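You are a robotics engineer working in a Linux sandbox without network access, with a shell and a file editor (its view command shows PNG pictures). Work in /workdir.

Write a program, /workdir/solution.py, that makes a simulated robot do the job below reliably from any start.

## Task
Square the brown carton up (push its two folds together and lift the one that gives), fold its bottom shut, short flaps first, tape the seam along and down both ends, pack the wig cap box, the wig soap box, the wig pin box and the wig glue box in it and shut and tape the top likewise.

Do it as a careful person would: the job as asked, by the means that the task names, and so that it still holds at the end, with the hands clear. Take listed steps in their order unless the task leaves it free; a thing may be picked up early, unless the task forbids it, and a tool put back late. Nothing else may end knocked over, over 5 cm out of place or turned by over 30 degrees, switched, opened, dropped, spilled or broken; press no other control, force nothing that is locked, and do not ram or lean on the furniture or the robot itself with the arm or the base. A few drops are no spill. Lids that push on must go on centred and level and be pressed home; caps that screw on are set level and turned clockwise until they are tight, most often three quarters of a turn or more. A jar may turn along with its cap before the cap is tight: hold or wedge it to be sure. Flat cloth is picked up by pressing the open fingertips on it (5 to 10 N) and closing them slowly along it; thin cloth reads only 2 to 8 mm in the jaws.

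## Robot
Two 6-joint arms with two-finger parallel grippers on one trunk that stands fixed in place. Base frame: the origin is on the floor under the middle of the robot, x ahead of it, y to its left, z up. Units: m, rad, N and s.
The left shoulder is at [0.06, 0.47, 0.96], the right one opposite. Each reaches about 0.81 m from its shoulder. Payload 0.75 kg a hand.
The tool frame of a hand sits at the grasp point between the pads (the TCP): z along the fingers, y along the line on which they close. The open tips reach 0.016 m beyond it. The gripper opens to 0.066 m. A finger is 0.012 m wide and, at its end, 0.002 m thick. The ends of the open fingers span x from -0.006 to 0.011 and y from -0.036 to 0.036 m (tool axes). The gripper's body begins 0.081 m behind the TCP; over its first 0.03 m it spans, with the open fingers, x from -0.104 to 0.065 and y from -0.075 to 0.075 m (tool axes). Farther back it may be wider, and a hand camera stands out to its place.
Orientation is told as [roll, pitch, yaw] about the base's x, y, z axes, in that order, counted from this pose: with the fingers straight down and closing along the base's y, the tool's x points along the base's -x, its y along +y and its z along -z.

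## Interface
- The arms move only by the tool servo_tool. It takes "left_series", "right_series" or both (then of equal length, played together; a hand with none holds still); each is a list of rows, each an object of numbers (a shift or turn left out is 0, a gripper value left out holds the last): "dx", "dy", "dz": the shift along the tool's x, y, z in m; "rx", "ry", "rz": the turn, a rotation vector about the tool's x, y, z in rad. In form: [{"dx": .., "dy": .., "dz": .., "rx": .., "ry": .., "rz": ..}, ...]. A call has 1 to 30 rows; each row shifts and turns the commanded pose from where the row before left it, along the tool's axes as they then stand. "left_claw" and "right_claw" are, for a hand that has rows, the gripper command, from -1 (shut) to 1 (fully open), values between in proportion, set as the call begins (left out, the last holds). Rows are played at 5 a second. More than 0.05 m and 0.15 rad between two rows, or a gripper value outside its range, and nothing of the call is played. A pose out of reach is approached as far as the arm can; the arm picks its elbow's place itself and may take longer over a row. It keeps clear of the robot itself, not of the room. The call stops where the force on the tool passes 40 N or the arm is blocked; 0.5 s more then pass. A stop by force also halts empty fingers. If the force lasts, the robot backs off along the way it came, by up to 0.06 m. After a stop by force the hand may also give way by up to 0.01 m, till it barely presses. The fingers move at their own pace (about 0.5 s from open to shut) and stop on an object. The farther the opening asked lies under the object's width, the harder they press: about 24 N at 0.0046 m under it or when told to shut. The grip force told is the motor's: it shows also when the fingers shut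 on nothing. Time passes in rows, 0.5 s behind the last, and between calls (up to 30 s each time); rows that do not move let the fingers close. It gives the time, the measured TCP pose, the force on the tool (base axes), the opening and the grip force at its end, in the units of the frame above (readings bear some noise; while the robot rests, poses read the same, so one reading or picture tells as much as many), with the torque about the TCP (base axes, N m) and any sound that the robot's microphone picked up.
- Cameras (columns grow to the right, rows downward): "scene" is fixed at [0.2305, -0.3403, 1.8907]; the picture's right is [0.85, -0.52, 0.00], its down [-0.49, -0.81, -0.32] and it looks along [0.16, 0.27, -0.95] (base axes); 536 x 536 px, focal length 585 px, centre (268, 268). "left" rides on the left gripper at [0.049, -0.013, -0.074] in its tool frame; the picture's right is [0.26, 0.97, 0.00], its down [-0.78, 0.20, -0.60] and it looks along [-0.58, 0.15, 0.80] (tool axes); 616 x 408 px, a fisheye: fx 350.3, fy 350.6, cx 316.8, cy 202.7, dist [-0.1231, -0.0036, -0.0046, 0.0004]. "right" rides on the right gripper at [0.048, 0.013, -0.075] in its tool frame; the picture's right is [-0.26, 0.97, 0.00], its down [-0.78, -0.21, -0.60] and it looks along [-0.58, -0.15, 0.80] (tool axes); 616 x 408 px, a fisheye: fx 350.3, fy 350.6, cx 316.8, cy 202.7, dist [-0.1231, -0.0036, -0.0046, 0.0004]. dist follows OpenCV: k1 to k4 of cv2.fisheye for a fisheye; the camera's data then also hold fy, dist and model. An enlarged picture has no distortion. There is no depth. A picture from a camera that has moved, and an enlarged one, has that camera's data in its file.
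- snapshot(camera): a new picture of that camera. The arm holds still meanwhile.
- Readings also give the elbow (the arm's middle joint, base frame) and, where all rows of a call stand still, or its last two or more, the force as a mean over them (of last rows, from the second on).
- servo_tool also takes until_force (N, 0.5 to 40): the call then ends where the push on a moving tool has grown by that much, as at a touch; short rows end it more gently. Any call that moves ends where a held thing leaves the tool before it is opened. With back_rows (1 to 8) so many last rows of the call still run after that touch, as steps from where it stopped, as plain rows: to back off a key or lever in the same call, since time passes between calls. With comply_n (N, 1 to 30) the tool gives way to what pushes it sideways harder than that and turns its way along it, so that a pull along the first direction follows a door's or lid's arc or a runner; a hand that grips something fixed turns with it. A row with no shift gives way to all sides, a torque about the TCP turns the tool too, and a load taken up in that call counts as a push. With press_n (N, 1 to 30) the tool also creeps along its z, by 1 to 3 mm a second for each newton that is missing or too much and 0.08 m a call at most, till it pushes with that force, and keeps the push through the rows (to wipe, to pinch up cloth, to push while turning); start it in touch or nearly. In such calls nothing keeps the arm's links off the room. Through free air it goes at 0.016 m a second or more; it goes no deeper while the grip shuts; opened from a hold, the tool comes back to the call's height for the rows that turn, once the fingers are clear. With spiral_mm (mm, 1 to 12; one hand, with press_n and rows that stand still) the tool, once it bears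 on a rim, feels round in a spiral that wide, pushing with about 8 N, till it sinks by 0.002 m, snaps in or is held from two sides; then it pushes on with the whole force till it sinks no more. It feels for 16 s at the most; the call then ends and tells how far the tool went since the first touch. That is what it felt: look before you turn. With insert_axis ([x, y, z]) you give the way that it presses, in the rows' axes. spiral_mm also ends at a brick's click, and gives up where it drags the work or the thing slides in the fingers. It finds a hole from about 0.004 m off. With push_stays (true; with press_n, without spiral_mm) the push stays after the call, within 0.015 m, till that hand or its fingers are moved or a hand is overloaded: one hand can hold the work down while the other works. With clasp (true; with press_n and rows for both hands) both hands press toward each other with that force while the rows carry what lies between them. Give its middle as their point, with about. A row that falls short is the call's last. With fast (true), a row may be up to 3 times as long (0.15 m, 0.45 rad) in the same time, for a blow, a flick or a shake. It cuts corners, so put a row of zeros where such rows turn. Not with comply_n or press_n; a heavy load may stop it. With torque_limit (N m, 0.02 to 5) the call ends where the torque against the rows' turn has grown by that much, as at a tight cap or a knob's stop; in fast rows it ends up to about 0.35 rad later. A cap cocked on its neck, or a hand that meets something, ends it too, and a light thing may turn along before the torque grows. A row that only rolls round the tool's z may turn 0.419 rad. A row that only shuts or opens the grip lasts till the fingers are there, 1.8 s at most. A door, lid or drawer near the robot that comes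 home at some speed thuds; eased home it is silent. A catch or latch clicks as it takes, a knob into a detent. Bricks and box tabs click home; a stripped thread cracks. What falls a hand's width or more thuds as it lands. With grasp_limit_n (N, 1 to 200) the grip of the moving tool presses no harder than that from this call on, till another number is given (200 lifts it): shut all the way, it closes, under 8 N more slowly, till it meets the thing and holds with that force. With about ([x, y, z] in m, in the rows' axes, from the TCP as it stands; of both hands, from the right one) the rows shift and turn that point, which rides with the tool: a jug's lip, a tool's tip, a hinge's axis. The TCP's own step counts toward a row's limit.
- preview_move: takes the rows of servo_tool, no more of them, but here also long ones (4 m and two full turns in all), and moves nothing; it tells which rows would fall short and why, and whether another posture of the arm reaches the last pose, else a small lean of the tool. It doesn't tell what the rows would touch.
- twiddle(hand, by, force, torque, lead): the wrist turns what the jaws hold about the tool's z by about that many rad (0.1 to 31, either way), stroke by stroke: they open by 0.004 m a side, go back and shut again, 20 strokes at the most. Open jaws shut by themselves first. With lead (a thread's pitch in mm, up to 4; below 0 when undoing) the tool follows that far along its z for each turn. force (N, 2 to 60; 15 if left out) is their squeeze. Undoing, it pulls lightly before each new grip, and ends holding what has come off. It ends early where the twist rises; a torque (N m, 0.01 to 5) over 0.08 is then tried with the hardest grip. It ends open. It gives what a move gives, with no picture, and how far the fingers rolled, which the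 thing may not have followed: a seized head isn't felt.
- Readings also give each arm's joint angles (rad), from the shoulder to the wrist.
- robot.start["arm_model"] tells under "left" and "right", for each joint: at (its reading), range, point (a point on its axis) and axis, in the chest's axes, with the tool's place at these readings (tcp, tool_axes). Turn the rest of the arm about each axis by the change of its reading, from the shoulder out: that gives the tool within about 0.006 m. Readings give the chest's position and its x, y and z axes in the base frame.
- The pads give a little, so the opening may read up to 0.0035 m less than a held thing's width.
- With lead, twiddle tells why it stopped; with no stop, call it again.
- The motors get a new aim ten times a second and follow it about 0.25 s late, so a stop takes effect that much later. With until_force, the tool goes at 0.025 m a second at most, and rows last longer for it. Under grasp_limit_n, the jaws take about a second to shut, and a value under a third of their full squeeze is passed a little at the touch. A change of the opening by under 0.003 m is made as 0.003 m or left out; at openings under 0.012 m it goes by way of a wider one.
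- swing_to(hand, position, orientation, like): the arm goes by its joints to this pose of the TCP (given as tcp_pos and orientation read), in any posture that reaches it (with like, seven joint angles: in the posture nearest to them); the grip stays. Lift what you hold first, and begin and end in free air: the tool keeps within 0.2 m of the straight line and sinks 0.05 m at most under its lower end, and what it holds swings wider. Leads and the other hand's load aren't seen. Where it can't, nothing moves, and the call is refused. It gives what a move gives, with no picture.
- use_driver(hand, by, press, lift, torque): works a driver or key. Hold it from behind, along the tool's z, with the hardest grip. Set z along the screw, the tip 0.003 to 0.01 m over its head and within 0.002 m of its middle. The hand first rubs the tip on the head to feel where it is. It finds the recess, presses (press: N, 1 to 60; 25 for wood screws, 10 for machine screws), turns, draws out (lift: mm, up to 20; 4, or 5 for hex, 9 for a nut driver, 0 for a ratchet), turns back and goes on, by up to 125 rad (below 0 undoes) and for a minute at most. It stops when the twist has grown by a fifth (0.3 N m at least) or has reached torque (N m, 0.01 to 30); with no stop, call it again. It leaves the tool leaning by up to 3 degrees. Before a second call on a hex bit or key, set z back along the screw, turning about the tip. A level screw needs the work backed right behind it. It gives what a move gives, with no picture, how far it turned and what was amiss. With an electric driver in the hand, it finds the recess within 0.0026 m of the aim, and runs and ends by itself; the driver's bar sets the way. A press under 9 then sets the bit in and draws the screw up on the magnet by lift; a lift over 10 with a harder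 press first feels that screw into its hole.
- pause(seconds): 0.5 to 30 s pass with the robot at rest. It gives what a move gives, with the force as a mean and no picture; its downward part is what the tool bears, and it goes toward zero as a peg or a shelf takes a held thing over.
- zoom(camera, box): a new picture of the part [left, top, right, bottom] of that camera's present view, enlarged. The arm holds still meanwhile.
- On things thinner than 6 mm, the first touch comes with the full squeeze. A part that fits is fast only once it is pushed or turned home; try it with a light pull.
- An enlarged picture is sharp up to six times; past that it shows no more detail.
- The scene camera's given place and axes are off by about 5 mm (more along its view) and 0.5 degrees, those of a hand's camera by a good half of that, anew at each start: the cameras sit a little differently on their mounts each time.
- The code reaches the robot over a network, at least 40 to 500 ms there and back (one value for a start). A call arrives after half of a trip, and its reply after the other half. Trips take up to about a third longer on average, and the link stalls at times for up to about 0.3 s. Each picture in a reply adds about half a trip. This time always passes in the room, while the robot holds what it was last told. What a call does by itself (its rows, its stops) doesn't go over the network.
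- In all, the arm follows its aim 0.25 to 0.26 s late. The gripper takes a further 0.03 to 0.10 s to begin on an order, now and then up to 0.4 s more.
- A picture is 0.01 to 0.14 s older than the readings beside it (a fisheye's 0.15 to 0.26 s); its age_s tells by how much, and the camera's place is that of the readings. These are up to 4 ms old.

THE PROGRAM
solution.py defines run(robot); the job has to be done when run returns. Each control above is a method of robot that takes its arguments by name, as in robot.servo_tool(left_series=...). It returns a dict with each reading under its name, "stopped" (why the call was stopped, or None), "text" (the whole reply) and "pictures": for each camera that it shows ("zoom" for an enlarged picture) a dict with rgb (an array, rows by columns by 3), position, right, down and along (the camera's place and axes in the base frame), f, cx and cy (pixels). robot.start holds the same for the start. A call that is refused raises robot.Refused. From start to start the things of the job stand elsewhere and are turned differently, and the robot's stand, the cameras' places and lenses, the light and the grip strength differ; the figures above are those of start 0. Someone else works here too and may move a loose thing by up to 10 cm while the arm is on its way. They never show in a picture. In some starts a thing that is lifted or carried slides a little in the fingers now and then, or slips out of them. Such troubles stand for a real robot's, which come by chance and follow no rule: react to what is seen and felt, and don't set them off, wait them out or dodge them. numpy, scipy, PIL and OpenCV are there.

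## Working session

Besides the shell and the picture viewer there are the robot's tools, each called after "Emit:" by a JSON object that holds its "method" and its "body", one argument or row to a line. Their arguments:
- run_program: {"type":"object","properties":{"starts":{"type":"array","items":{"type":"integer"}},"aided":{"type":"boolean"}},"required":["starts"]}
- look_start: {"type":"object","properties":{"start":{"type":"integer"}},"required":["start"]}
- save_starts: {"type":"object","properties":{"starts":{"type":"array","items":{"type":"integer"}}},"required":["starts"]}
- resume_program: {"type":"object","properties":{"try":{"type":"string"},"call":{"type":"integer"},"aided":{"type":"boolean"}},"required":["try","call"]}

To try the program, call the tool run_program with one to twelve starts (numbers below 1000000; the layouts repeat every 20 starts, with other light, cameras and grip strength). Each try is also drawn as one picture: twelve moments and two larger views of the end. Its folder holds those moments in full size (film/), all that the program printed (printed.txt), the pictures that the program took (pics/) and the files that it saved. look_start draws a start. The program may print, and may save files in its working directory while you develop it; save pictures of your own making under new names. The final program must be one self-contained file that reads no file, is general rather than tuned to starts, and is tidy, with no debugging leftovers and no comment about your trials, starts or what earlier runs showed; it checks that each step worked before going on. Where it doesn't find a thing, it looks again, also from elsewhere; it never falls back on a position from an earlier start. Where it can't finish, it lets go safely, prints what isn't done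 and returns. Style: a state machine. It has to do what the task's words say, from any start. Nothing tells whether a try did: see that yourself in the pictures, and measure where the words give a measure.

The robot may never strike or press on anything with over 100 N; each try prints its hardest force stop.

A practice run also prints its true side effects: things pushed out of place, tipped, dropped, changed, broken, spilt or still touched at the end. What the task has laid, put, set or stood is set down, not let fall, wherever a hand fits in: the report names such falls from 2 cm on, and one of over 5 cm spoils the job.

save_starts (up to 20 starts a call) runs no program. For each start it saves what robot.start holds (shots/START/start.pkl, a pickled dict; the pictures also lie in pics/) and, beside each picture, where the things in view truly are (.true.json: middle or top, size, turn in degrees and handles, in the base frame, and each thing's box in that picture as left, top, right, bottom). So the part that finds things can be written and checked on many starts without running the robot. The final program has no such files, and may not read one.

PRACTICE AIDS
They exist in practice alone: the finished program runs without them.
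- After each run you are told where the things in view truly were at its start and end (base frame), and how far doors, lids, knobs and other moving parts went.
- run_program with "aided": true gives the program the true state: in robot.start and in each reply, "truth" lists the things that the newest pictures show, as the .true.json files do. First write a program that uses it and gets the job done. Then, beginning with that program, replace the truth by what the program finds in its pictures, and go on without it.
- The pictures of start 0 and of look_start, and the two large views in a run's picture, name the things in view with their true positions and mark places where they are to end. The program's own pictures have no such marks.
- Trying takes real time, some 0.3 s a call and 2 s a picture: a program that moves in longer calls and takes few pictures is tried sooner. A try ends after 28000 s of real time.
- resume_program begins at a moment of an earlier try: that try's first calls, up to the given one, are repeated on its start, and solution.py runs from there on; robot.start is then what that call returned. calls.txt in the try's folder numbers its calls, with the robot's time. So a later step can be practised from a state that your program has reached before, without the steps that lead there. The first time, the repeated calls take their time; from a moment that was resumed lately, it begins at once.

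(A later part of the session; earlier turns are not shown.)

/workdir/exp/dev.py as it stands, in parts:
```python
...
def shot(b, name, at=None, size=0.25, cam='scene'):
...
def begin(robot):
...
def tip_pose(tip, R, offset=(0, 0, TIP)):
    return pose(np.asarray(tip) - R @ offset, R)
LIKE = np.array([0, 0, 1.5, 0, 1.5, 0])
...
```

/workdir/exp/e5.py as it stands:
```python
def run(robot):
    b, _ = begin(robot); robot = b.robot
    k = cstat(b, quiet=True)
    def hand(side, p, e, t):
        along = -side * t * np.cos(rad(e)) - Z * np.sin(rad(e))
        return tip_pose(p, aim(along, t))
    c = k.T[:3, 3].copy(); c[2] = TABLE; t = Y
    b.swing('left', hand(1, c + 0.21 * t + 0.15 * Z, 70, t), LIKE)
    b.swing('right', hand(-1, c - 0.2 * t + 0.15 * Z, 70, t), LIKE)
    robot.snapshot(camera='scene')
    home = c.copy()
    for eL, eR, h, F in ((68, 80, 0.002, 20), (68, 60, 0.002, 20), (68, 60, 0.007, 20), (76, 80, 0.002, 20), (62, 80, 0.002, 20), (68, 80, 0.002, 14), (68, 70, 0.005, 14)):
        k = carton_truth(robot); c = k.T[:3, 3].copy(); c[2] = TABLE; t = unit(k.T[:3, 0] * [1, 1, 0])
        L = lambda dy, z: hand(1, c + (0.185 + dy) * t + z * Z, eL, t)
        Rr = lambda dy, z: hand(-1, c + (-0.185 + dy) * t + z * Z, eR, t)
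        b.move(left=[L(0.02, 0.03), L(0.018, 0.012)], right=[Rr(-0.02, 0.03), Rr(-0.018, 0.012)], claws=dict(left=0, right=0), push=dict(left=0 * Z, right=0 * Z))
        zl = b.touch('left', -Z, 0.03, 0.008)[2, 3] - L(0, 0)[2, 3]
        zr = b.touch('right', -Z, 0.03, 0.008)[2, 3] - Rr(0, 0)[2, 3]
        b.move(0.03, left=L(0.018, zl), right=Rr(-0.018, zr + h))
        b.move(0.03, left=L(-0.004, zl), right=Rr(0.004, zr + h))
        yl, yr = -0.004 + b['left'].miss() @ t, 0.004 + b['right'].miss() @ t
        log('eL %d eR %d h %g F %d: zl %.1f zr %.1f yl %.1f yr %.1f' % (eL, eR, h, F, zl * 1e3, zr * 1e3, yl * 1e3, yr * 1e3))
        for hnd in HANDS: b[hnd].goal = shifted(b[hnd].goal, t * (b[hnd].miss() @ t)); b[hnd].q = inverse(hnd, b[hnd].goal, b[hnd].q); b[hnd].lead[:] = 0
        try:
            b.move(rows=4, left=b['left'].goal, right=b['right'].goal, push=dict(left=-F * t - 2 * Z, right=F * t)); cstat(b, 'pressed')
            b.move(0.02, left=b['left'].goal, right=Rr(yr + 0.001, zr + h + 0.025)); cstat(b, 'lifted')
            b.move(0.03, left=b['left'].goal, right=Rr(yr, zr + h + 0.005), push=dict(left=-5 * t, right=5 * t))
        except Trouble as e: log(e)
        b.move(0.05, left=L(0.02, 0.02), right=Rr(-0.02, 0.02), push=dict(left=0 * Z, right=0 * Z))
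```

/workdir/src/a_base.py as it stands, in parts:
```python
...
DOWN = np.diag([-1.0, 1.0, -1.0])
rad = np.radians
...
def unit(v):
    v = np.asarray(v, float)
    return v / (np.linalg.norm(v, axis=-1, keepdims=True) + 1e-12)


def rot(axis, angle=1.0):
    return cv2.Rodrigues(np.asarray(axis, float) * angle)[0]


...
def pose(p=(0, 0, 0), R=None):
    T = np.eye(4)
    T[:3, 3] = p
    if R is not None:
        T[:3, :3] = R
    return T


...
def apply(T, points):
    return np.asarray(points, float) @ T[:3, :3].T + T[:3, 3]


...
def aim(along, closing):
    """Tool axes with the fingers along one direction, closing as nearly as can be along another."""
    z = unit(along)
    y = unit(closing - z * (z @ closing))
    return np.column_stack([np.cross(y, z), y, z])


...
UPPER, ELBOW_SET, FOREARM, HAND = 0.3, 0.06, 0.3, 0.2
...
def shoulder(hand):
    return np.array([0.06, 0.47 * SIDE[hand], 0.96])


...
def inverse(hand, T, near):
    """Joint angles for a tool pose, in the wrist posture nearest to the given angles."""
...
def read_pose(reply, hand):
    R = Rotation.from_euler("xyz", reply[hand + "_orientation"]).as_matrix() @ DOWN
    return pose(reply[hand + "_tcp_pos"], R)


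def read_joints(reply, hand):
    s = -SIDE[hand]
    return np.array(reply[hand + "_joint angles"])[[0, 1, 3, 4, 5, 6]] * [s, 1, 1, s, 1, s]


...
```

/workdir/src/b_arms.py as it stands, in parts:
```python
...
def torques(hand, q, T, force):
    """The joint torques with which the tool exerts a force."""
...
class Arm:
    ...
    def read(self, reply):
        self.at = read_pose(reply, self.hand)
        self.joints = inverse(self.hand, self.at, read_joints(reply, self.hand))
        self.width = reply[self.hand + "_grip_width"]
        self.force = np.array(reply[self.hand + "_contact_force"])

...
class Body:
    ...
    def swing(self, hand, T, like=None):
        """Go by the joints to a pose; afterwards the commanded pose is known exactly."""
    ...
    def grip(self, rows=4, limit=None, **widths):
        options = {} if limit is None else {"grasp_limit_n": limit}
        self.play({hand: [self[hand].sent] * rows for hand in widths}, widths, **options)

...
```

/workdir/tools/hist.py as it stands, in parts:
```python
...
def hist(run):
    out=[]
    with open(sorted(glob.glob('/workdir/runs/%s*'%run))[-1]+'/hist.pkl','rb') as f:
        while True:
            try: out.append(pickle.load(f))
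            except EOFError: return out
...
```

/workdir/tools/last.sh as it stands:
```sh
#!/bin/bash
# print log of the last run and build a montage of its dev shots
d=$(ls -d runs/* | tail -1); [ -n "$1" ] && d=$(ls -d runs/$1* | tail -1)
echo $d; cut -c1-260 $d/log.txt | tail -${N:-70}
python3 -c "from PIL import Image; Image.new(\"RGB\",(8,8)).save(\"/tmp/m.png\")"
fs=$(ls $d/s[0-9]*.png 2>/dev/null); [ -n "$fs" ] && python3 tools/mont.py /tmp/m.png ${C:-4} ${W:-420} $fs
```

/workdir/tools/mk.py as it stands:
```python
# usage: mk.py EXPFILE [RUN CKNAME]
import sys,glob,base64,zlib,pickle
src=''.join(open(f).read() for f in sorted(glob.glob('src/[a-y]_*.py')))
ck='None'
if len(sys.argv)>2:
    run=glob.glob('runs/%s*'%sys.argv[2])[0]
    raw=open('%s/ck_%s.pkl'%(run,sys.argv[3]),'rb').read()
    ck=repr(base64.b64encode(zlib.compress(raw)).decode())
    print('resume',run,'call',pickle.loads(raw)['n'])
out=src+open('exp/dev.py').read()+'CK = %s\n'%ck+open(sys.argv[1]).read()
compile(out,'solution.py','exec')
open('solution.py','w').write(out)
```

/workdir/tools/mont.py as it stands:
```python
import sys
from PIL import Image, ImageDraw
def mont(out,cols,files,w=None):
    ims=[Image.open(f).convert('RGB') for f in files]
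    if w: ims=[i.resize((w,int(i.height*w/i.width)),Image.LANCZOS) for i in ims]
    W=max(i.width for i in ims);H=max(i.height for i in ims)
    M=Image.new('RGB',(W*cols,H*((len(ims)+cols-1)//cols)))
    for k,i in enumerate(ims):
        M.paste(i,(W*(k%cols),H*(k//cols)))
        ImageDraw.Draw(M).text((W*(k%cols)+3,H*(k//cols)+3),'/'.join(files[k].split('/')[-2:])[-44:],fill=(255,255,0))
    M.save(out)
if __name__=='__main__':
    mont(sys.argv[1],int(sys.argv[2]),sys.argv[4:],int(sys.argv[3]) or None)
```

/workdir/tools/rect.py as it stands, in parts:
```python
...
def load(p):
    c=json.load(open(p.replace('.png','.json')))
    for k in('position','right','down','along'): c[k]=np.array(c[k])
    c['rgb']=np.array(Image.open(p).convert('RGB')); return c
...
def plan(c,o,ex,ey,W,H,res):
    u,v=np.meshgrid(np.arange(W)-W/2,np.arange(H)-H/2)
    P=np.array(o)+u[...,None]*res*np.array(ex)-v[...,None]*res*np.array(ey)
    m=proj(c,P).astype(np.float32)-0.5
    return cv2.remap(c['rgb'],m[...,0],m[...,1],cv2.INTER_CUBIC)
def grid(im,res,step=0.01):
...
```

```bash
cd /workdir; C=3 W=500 tools/last.sh | sed 's/bottom 0.*//; s/ ez [-0-9,]*//'
```

```text
runs/021_start0
     carton 500,90,746 ex az90 el-0 corner 2.0 
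eL 68 eR 80 h 0.002 F 20: zl 4.5 zr 1.5 yl -2.8 yr -0.1
[12 t14] pressed L 490,246,762 m -10,-32,2 F 7,-2,-3 w0 R 474,-65,761 m -26,33,2 F 0,0,-6 w0
     carton 494,129,746 ex az85 el-0 corner 2.0 
[13 t17] lifted L 490,246,762 m -10,-32,2 F 7,-2,-3 w0 R 479,-57,802 m -21,40,18 F 1,1,-8 w0
     carton 494,132,746 ex az85 el-0 corner 2.0 
eL 68 eR 60 h 0.002 F 20: zl 8.0 zr 3.3 yl -4.9 yr 0.1
[26 t32] pressed L 503,287,767 m -10,-35,5 F -8,2,1 w0 R 461,-32,761 m -17,24,2 F 2,0,-9 w0
     carton 481,163,748 ex az84 el-0 corner 2.0 
[27 t34] lifted L 503,287,768 m -10,-35,5 F -9,3,2 w0 R 461,-24,802 m -18,31,18 F 3,3,-9 w0
     carton 482,169,746 ex az85 el-0 corner 2.0 
eL 68 eR 60 h 0.007 F 20: zl 20.2 zr 3.1 yl -5.8 yr -0.1
[37 t46] pressed L 490,320,778 m -9,-33,3 F -6,1,1 w0 R 444,-1,767 m -19,23,3 F 4,2,-8 w0
     carton 473,194,748 ex az83 el-0 corner 2.0 
[38 t48] lifted L 490,320,778 m -9,-33,3 F -6,1,1 w0 R 446,5,806 m -18,28,17 F 0,-2,-9 w0
     carton 474,200,768 ex az83 el-7 corner 2.0 
  .. call 50 servo_tool ['stopped in row 4 (right hand): the force on the tool passed its limit at 40 N (the readings are from after the stop); the commanded pose is now the measured one']
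```

```bash
cd /workdir
cat > exp/h1.py <<'E'
def run(robot):
    b, _ = begin(robot); robot = b.robot; c = SCENE
    p = np.array([0.36, -0.22, 1.25]); v = unit(p - c['position']); out = []
    z = unit(np.array([0.6, 0.8, 0]) - v * (v @ [0.6, 0.8, 0])); side = np.cross(v, z)
    b.swing('left', pose([0.35, 0.4, 1.0], DOWN), LIKE)
    for name, closing, w in (('flat', side, 0.0), ('open', side, 0.066), ('edge', v, 0.0)):
        T = pose(p, aim(z, closing))
        b.swing('right', T, np.array([0.6, -0.3, 1.8, 0, 0.2, 0])); b.grip(right=w)
        A = b['right'].at
        for size, at in ((0.05, -0.01), (0.16, -0.09)):
            pic = shot(b, name, apply(A, [0, 0, at]), size); out.append((name, A, pic))
    pickle.dump(out, open('hand.pkl', 'wb'))
E
python3 tools/mk.py exp/h1.py
```

```text
(no output)
```

Emit:
{"method": "run_program", "body": {
  "starts": [0],
  "aided": true
}}

```text
start 0: the program ran to its end; ended at 18 s after 13 calls; force stops 0; side effects: none; picture: runs/022_start0/film.png
truly, at the start (base frame, m): wig cap box middle [0.391, -0.276, 0.761], turned -79.0 degrees; brown carton inside top [0.455, 0.165, 0.818], turned -90.0 degrees; wig soap box middle [0.475, -0.256, 0.76], turned -78.0 degrees; wig pin box middle [0.555, -0.238, 0.758], turned -76.0 degrees; wig glue box middle [0.625, -0.222, 0.759], turned -75.0 degrees; brown carton front bottom flap middle [0.411, 0.165, 0.742], turned to 0.0 degrees (shut 90.0, open 0.0); brown carton left bottom flap middle [0.415, 0.2, 0.748], turned to 0.0 degrees (shut 90.0, open 0.0); brown carton back bottom flap middle [0.411, 0.015, 0.751], turned to 0.0 degrees (shut 90.0, open 0.0); brown carton left wall middle [0.5, 0.2, 0.748], turned to 2.0 degrees (shut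 90.0, open 0.0); brown carton back wall middle [0.5, 0.015, 0.751], turned to 178.0 degrees (shut 90.0, open 0.0); brown carton right wall middle [0.5, -0.02, 0.744], turned to 2.0 degrees (shut 90.0, open 0.0); brown carton left top flap middle [0.585, 0.2, 0.748], turned to 0.0 degrees (shut 90.0, open 0.0); brown carton front top flap middle [0.589, 0.165, 0.742], turned to 0.0 degrees (shut 90.0, open 0.0); brown carton back top flap middle [0.589, 0.015, 0.751], turned to 0.0 degrees (shut 90.0, open 0.0); red tape gun middle [0.501, 0.411, 0.773], turned 3.0 degrees; packing tray middle [0.505, 0.411, 0.745], turned -87.0 degrees
truly, at the end (base frame, m): wig cap box middle [0.391, -0.276, 0.761], turned -79.0 degrees; brown carton inside top [0.455, 0.165, 0.818], turned -90.0 degrees; wig soap box middle [0.475, -0.256, 0.76], turned -78.0 degrees; wig pin box middle [0.555, -0.238, 0.758], turned -76.0 degrees; wig glue box middle [0.625, -0.222, 0.759], turned -75.0 degrees; red tape gun middle [0.501, 0.411, 0.773], turned 3.0 degrees; packing tray middle [0.505, 0.411, 0.745], turned -87.0 degrees; brown carton left bottom flap middle [0.415, 0.2, 0.748], turned to 0.0 degrees (shut 90.0, open 0.0); brown carton front bottom flap middle [0.411, 0.165, 0.742], turned to 0.0 degrees (shut 90.0, open 0.0); brown carton left wall middle [0.5, 0.2, 0.748], turned to 2.0 degrees (shut 90.0, open 0.0); brown carton left top flap middle [0.585, 0.2, 0.748], turned to 0.0 degrees (shut 90.0, open 0.0); brown carton front top flap middle [0.589, 0.165, 0.742], turned to 0.0 degrees (shut 90.0, open 0.0)
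truly, parts that move: brown carton front bottom flap turns from 90 (shut) to 0 (open) degrees: 0 at the start, 0 to 0 on the way, 0 at the end; brown carton left bottom flap turns from 90 (shut) to 0 (open) degrees: 0 at the start, 0 to 0 on the way, 0 at the end; brown carton back bottom flap turns from 90 (shut) to 0 (open) degrees: 0 at the start, 0 to 0 on the way, 0 at the end; brown carton left wall turns from 90 (shut) to 0 (open) degrees: 2 at the start, 2 to 2 on the way, 2 at the end; brown carton back wall turns from 90 (shut) to 0 (open) degrees: 178 at the start, 178 to 178 on the way, 178 at the end; brown carton right wall turns from 90 (shut) to 0 (open) degrees: 2 at the start, 2 to 2 on the way, 2 at the end; brown carton left top flap turns from 90 (shut) to 0 (open) degrees: 0 at the start, 0 to 0 on the way, 0 at the end; brown carton front top flap turns from 90 (shut) to 0 (open) degrees: 0 at the start, 0 to 0 on the way, 0 at the end
```

```bash
cd /workdir; python3 - <<'E'
import pickle,glob,sys,numpy as np,cv2
sys.path.insert(0,'tools'); from rect import *
from PIL import Image
out=pickle.load(open(sorted(glob.glob('runs/*/hand.pkl'))[-1],'rb'))
ims=[]
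for i,(name,A,pic) in enumerate(out):
    c={k:(np.array(v) if isinstance(v,list) else v) for k,v in pic.items()}
    res=0.00016 if i%2==0 else 0.00055
    o=A[:3,3]+A[:3,2]*(0 if i%2==0 else -0.1)
    ey=A[:3,1] if name!='edge' else A[:3,0]
    im=plan(c,o,A[:3,2],ey,560,460,res); im=np.clip(im*1.6,0,255).astype(np.uint8)
    ims.append(grid(im,res))
M=np.vstack([np.hstack(ims[0::2]),np.hstack(ims[1::2])]); Image.fromarray(M).save('/tmp/m.png')
E
```

```text
(no output)
```

View /tmp/m.png

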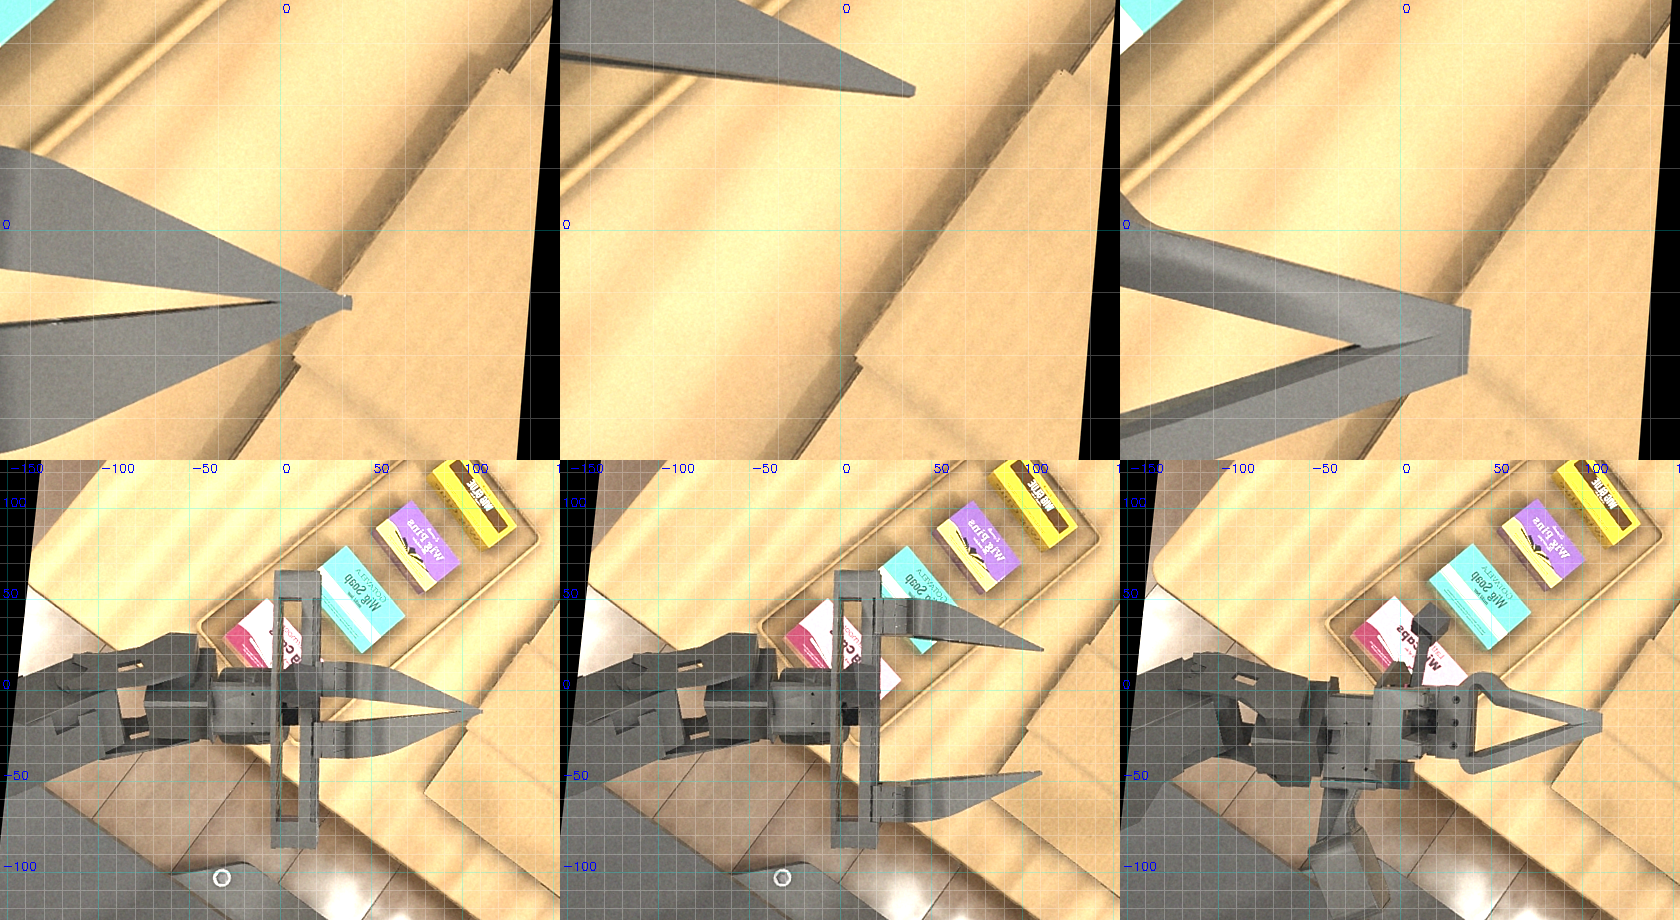

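```bash
cd /workdir
python3 - <<'E'
s=open('exp/e5.py').read()
s=s.replace("return tip_pose(p, aim(along, t))","return tip_pose(p, rot(t, rad(-15 if side > 0 else 0)) @ aim(along, side * np.cross(t, Z)))")
s=s.replace("((68, 80, 0.002, 20), (68, 60, 0.002, 20), (68, 60, 0.007, 20), (76, 80, 0.002, 20), (62, 80, 0.002, 20), (68, 80, 0.002, 14), (68, 70, 0.005, 14))","((71, 85, 0.002, 20), (71, 72, 0.005, 20), (71, 60, 0.0035, 20), (66, 85, 0.002, 20), (77, 85, 0.002, 20), (71, 85, 0.002, 14), (71, 60, 0.0035, 14))")
s=s.replace("        L = lambda","        if np.linalg.norm(c - home) > 0.02: return\n        L = lambda")
s=s.replace("L(0.02, 0.03), L(0.018, 0.012)","L(0.02, 0.03), L(0.015, 0.012)").replace("L(0.018, zl)","L(0.015, zl)")
open('exp/e5.py','w').write(s)
E
python3 tools/mk.py exp/e5.py
```

```text
(no output)
```

Emit:
{"method": "run_program", "body": {
  "starts": [0],
  "aided": true
}}

```text
start 0: the program ran to its end; ended at 65 s after 52 calls; force stops 1, the hardest at 40 N; side effects: none; picture: runs/023_start0/film.png
truly, at the start (base frame, m): wig cap box middle [0.391, -0.276, 0.761], turned -79.0 degrees; brown carton inside top [0.455, 0.165, 0.818], turned -90.0 degrees; wig soap box middle [0.475, -0.256, 0.76], turned -78.0 degrees; wig pin box middle [0.555, -0.238, 0.758], turned -76.0 degrees; wig glue box middle [0.625, -0.222, 0.759], turned -75.0 degrees; brown carton front bottom flap middle [0.411, 0.165, 0.742], turned to 0.0 degrees (shut 90.0, open 0.0); brown carton left bottom flap middle [0.415, 0.2, 0.748], turned to 0.0 degrees (shut 90.0, open 0.0); brown carton back bottom flap middle [0.411, 0.015, 0.751], turned to 0.0 degrees (shut 90.0, open 0.0); brown carton left wall middle [0.5, 0.2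, 0.748], turned to 2.0 degrees (shut 90.0, open 0.0); brown carton back wall middle [0.5, 0.015, 0.751], turned to 178.0 degrees (shut 90.0, open 0.0); brown carton right wall middle [0.5, -0.02, 0.744], turned to 2.0 degrees (shut 90.0, open 0.0); brown carton left top flap middle [0.585, 0.2, 0.748], turned to 0.0 degrees (shut 90.0, open 0.0); brown carton front top flap middle [0.589, 0.165, 0.742], turned to 0.0 degrees (shut 90.0, open 0.0); brown carton back top flap middle [0.589, 0.015, 0.751], turned to 0.0 degrees (shut 90.0, open 0.0); red tape gun middle [0.501, 0.411, 0.773], turned 3.0 degrees; packing tray middle [0.505, 0.411, 0.745], turned -87.0 degrees
truly, at the end (base frame, m): wig cap box middle [0.391, -0.276, 0.761], turned -79.0 degrees; brown carton inside top [0.448, 0.208, 0.818], turned -94.0 degrees; wig soap box middle [0.475, -0.256, 0.76], turned -78.0 degrees; wig pin box middle [0.555, -0.238, 0.758], turned -76.0 degrees; wig glue box middle [0.625, -0.222, 0.759], turned -75.0 degrees; brown carton left wall middle [0.495, 0.24, 0.748], turned to 2.0 degrees (shut 90.0, open 0.0); packing tray middle [0.505, 0.411, 0.745], turned -87.0 degrees; red tape gun middle [0.501, 0.411, 0.773], turned 3.0 degrees; brown carton left bottom flap middle [0.41, 0.246, 0.748], turned to 0.0 degrees (shut 90.0, open 0.0); brown carton left top flap middle [0.58, 0.234, 0.748], turned to 0.0 degrees (shut 90.0, open 0.0); brown carton front bottom flap middle [0.404, 0.211, 0.742], turned to 0.0 degrees (shut 90.0, open 0.0); brown carton front top flap middle [0.581, 0.198, 0.742], turned to 0.1 degrees (shut 90.0, open 0.0); order tray middle [0.508, -0.249, 0.745], turned -77.0 degrees; brown carton right bottom flap middle [0.395, 0.026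, 0.744], turned to -0.0 degrees (shut 90.0, open 0.0); brown carton back wall middle [0.482, 0.055, 0.751], turned to 178.0 degrees (shut 90.0, open 0.0); brown carton back top flap middle [0.571, 0.049, 0.751], turned to 0.0 degrees (shut 90.0, open 0.0)
truly, parts that move: brown carton front bottom flap turns from 90 (shut) to 0 (open) degrees: 0 at the start, 0 to 0 on the way, 0 at the end; brown carton left bottom flap turns from 90 (shut) to 0 (open) degrees: 0 at the start, 0 to 0 on the way, 0 at the end; brown carton back bottom flap turns from 90 (shut) to 0 (open) degrees: 0 at the start, 0 to 0 on the way, 0 at the end; brown carton left wall turns from 90 (shut) to 0 (open) degrees: 2 at the start, 2 to 13.8 on the way, 2 at the end; brown carton back wall turns from 90 (shut) to 0 (open) degrees: 178 at the start, 166.2 to 178 on the way, 178 at the end; brown carton right wall turns from 90 (shut) to 0 (open) degrees: 2 at the start, 2 to 13.8 on the way, 2 at the end; brown carton left top flap turns from 90 (shut) to 0 (open) degrees: 0 at the start, 0 to 0 on the way, 0 at the end; brown carton front top flap turns from 90 (shut) to 0 (open) degrees: 0 at the start, 0 to 0.1 on the way, 0.1 at the end
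```

```bash
cd /workdir; C=3 W=500 tools/last.sh | sed 's/bottom 0.*//; s/ ez [-0-9,]*//'
```

```text
runs/023_start0
     carton 500,90,746 ex az90 el-0 corner 2.0 
eL 71 eR 85 h 0.002 F 20: zl 2.1 zr 1.2 yl 3.7 yr -4.2
[13 t16] pressed L 498,283,757 m 2,0,0 F 14,18,-1 w0 R 502,-101,759 m 2,-1,0 F 13,-12,-4 w0
     carton 501,94,747 ex az90 el0 corner 2.0 
[14 t18] lifted L 498,283,757 m 2,-1,0 F 10,19,-1 w0 R 491,-101,761 m -9,-1,-23 F 20,-7,-21 w0
     carton 496,94,747 ex az89 el0 corner 2.0 
eL 71 eR 72 h 0.005 F 20: zl 2.1 zr 4.3 yl 1.2 yr -3.4
[26 t32] pressed L 497,284,757 m 2,0,0 F 9,20,-2 w0 R 501,-101,760 m 2,0,-5 F 21,-9,-7 w0
     carton 498,95,747 ex az90 el0 corner 2.0 
  .. call 27 servo_tool ['stopped in row 7 (right hand): the force on the tool passed its limit at 40 N (the readings are from after the stop); the commanded pose is now the measured one']
the move was stopped: stopped in row 7 (right hand): the force on the tool passed its limit at 40 N (the readings are from after the stop); the commanded pose is now the measured one
eL 71 eR 60 h 0.0035 F 20: zl 1.8 zr 7.9 yl 2.2 yr -1.4
[36 t44] pressed L 498,287,757 m 3,0,0 F 6,21,0 w0 R 492,-100,762 m 0,0,-4 F 20,-9,-6 w0
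     carton 496,97,747 ex az88 el0 corner 2.0 
[37 t46] lifted L 498,286,757 m 3,0,1 F 6,22,-1 w0 R 490,-95,795 m -1,3,4 F 2,-20,-7 w0
     carton 493,100,762 ex az87 el0 corner 13.8 
eL 66 eR 85 h 0.002 F 20: zl 1.1 zr 1.3 yl 1.8 yr -6.7
[49 t60] pressed L 497,282,762 m 2,-7,7 F 2,16,5 w0 R 486,-96,757 m 1,1,-2 F 11,-13,-5 w0
     carton 492,101,746 ex az88 el-0 corner 2.1 
[50 t63] lifted L 497,282,762 m 1,-7,7 F 3,15,5 w0 R 474,-93,758 m -11,3,-26 F 18,-2,-22 w0
     carton 486,102,746 ex az86 el-0 corner 2.1 
```

```bash
cd /workdir; cat tools/hist.py; python3 - <<'E'
import sys; sys.path.insert(0,'tools')
exec(open('src/a_base.py').read()); exec(open('src/b_arms.py').read())
from hist import hist
np.set_printoptions(precision=1,suppress=True,linewidth=200)
for run,calls in (('023',(12,13,14,26,36,37,49,50)),('012',(9,10,11,12))):
  for n,k,r,a in hist(run):
    if n in calls:
        h='right'; T=read_pose(r,h); q=inverse(h,T,read_joints(r,h)); qs=inverse(h,a[h]['sent'],q)
        base=rot(Z,q[0]); top=shoulder(h); out=base[:,0]; elbow=top+base@rot(Y,q[1])@[ELBOW_SET,0,UPPER]
        wrist,palm=T[:3,3]-HAND*T[:3,2],T[:3,3]-0.1*T[:3,2]
        s=((palm-top)+0.8*(wrist-top)+0.9*(elbow-top))@out
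        print(run,n,'cmd-q mrad',(qs-q)*1000,'lever %.3f'%s,'tau read',-torques(h,q,T,np.array(r[h+'_contact_force'])),'tau push',torques(h,q,T,a[h]['push']))
E
```

```text
import pickle,glob
exec(open('/workdir/src/a_base.py').read()); exec(open('/workdir/src/b_arms.py').read())
np.set_printoptions(precision=3,suppress=True,linewidth=200)
def hist(run):
    out=[]
    with open(sorted(glob.glob('/workdir/runs/%s*'%run))[-1]+'/hist.pkl','rb') as f:
        while True:
            try: out.append(pickle.load(f))
            except EOFError: return out
def jac(h,q):
    T=forward(h,q);J=np.zeros((6,6))
    for i in range(6):
        d=np.zeros(6);d[i]=1e-5;U=forward(h,q+d)
        J[:3,i]=(U-T)[:3,3]/1e-5;J[3:,i]=rotvec(U[:3,:3]@T[:3,:3].T)/1e-5
    return J
023 12 cmd-q mrad [ 14.8   2.3 -28.1   6.8   7.    6.7] lever 1.284 tau read [ 1.8 -2.7 -8.   0.7 -6.4  0. ] tau push [0. 0. 0. 0. 0. 0.]
023 13 cmd-q mrad [ 64.2 -53.5 -14.5  53.2 -17.8  -4.8] lever 1.277 tau read [10.2 -1.9 -0.5  3.2  0.5  0. ] tau push [ 8.8 -2.5 -3.9  2.9 -2.4  0. ]
023 14 cmd-q mrad [  57.8 -112.9  -29.7   46.3   -8.9   -2.1] lever 1.273 tau read [10.4 -9.5 -2.3  3.5  2.3  0. ] tau push [ 8.6 -2.5 -3.9  2.9 -2.4  0. ]
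023 26 cmd-q mrad [ 64.6 -66.4   1.8  51.3 -19.7  -4.7] lever 1.234 tau read [11.5 -1.5  2.   2.9  2.9 -0. ] tau push [ 8.8 -2.3 -3.8  2.7 -1.6  0. ]
023 36 cmd-q mrad [ 62.7 -55.3 -16.2  27.5   1.6  11.8] lever 1.180 tau read [11.4 -1.   2.5  1.8  3.8 -0. ] tau push [ 8.5 -2.2 -3.8  2.3 -0.4 -0. ]
023 37 cmd-q mrad [ 59.6 -59.2 -23.8  24.3   1.3   8.3] lever 1.172 tau read [ 9.3 -5.5 -5.2  3.  -0.3 -0. ] tau push [ 8.5 -1.8 -3.7  2.4 -0.6 -0. ]
023 49 cmd-q mrad [ 59.4 -59.6 -13.   41.6 -13.7   1.7] lever 1.257 tau read [ 9.5 -3.  -1.6  3.   0.   0. ] tau push [ 8.3 -2.7 -4.3  2.7 -2.6  0. ]
023 50 cmd-q mrad [  48.5 -119.6  -29.3   31.5   -1.5    5.5] lever 1.253 tau read [  7.6 -10.2  -2.5   2.6   2.3  -0. ] tau push [ 8.  -2.7 -4.4  2.7 -2.6 -0. ]
012 9 cmd-q mrad [ 67.8 -42.7 -11.3  39.8   5.5 -25.8] lever 1.088 tau read [10.2 -3.2 -2.2  2.7  1.7  0. ] tau push [ 9.7 -1.5 -2.9  2.6  0.6  0. ]
012 10 cmd-q mrad [ 72.2 -51.1 -20.5  27.6   5.6  -9.2] lever 1.086 tau read [10.3 -5.5 -4.6  3.3  0.9 -0. ] tau push [ 9.7 -1.1 -2.7  2.7  0.4 -0. ]
012 11 cmd-q mrad [ 70.8 -48.  -20.4  26.9   6.9  -7.6] lever 1.085 tau read [10.9 -4.6 -3.6  3.3  1.1  0. ] tau push [ 9.7 -0.7 -2.6  2.7  0.2  0. ]
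012 12 cmd-q mrad [ 59.4 -42.6 -24.8  28.6  12.5 -16. ] lever 1.083 tau read [ 9.  -4.4 -4.7  3.1 -0.2 -0. ] tau push [ 8.7 -0.2 -2.2  2.5 -0.  -0. ]
```

```bash
cd /workdir; python3 - <<'E'
import sys; sys.path.insert(0,'tools')
from hist import *
for n,k,r,a in hist('023'):
    if n in (12,13,14,15,16,26,27,28,36,37,49,50,51):
        c=[t for t in r['truth'] if t['name']=='brown carton']
        print(n,'L',r['left_contact_force'],r['left_wrist_torque'],'R',r['right_tcp_pos'],r['right_contact_force'],r['right_wrist_torque'],r['right_grip_force'],r['right_grip_width'],c and (c[0]['centre'],c[0]['tilt']))
E
ls runs/023_start0/film; python3 tools/mont.py /tmp/m.png 3 536 runs/023_start0/film/0[3456]*.png
```

```text
12 L [-13.2, 10.9, 8.4] [-0.02, 0.18, 0.0] R [0.5039, -0.1006, 0.7591] [-22.9, -23.1, 6.5] [0.32, -0.18, -0.01] 16.5 0.0 []
13 L [13.7, 18.3, -0.7] [0.39, 0.18, -0.18] R [0.5017, -0.1013, 0.7591] [12.8, -12.4, -4.1] [-0.22, -0.11, 0.03] 16.9 0.0 []
14 L [10.4, 19.3, -1.1] [0.45, -0.19, 0.01] R [0.4914, -0.101, 0.7606] [20.3, -6.8, -20.8] [-0.05, -0.4, -0.02] 17.4 0.0 []
15 L [9.1, 3.3, -2.3] [0.09, 0.21, -0.13] R [0.5, -0.1012, 0.7607] [6.2, -0.6, 4.4] [-0.41, 0.3, 0.03] 17.2 0.0 []
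16 L [13.7, -4.5, -10.2] [0.02, -0.34, 0.26] R [0.5022, -0.1141, 0.7765] [21.4, 17.8, -7.0] [0.06, 0.0, -0.05] 16.4 0.0 []
26 L [9.1, 20.0, -1.9] [0.26, -0.07, 0.16] R [0.5009, -0.1008, 0.7596] [20.8, -8.7, -6.9] [-0.38, 0.05, 0.01] 16.5 0.0 []
27 L [-3.5, 0.9, -0.5] [0.04, -0.36, 0.11] R [0.4953, -0.1003, 0.7623] [-9.6, -7.0, 0.4] [-0.04, -0.18, 0.0] 0.0 0.0 []
28 L [13.2, -3.9, -9.4] [0.05, -0.3, 0.18] R [0.4985, -0.1172, 0.7721] [20.5, 13.6, -7.8] [-0.25, 0.26, 0.14] 0.1 0.0 []
36 L [5.8, 21.3, -0.5] [0.26, -0.22, 0.23] R [0.4921, -0.0999, 0.7615] [20.1, -9.1, -6.0] [-0.43, 0.28, 0.29] 0.1 0.0 []
37 L [5.7, 21.5, -0.6] [0.28, -0.22, 0.23] R [0.4905, -0.0954, 0.7947] [1.9, -20.0, -7.1] [-0.01, -0.1, -0.29] 0.1 0.0 []
49 L [2.4, 16.2, 4.9] [0.4, -0.38, 0.35] R [0.4864, -0.0956, 0.7573] [10.6, -13.0, -5.3] [-0.04, -0.41, -0.01] 0.0 0.0 []
50 L [3.0, 15.2, 5.4] [0.48, -0.37, 0.22] R [0.4741, -0.0933, 0.7582] [17.5, -2.5, -22.4] [0.05, -0.39, -0.02] 0.0 0.0 []
51 L [-0.3, -2.6, 3.5] [-0.12, 0.14, -0.06] R [0.4779, -0.0882, 0.76] [2.1, 2.3, 2.9] [-0.12, 0.24, -0.02] 0.0 0.0 []
00_0s.png
01_5s.png
02_11s.png
03_16s.png
04_23s.png
05_28s.png
06_40s.png
07_47s.png
08_52s.png
09_58s.png
10_64s.png
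11_65s.png
```

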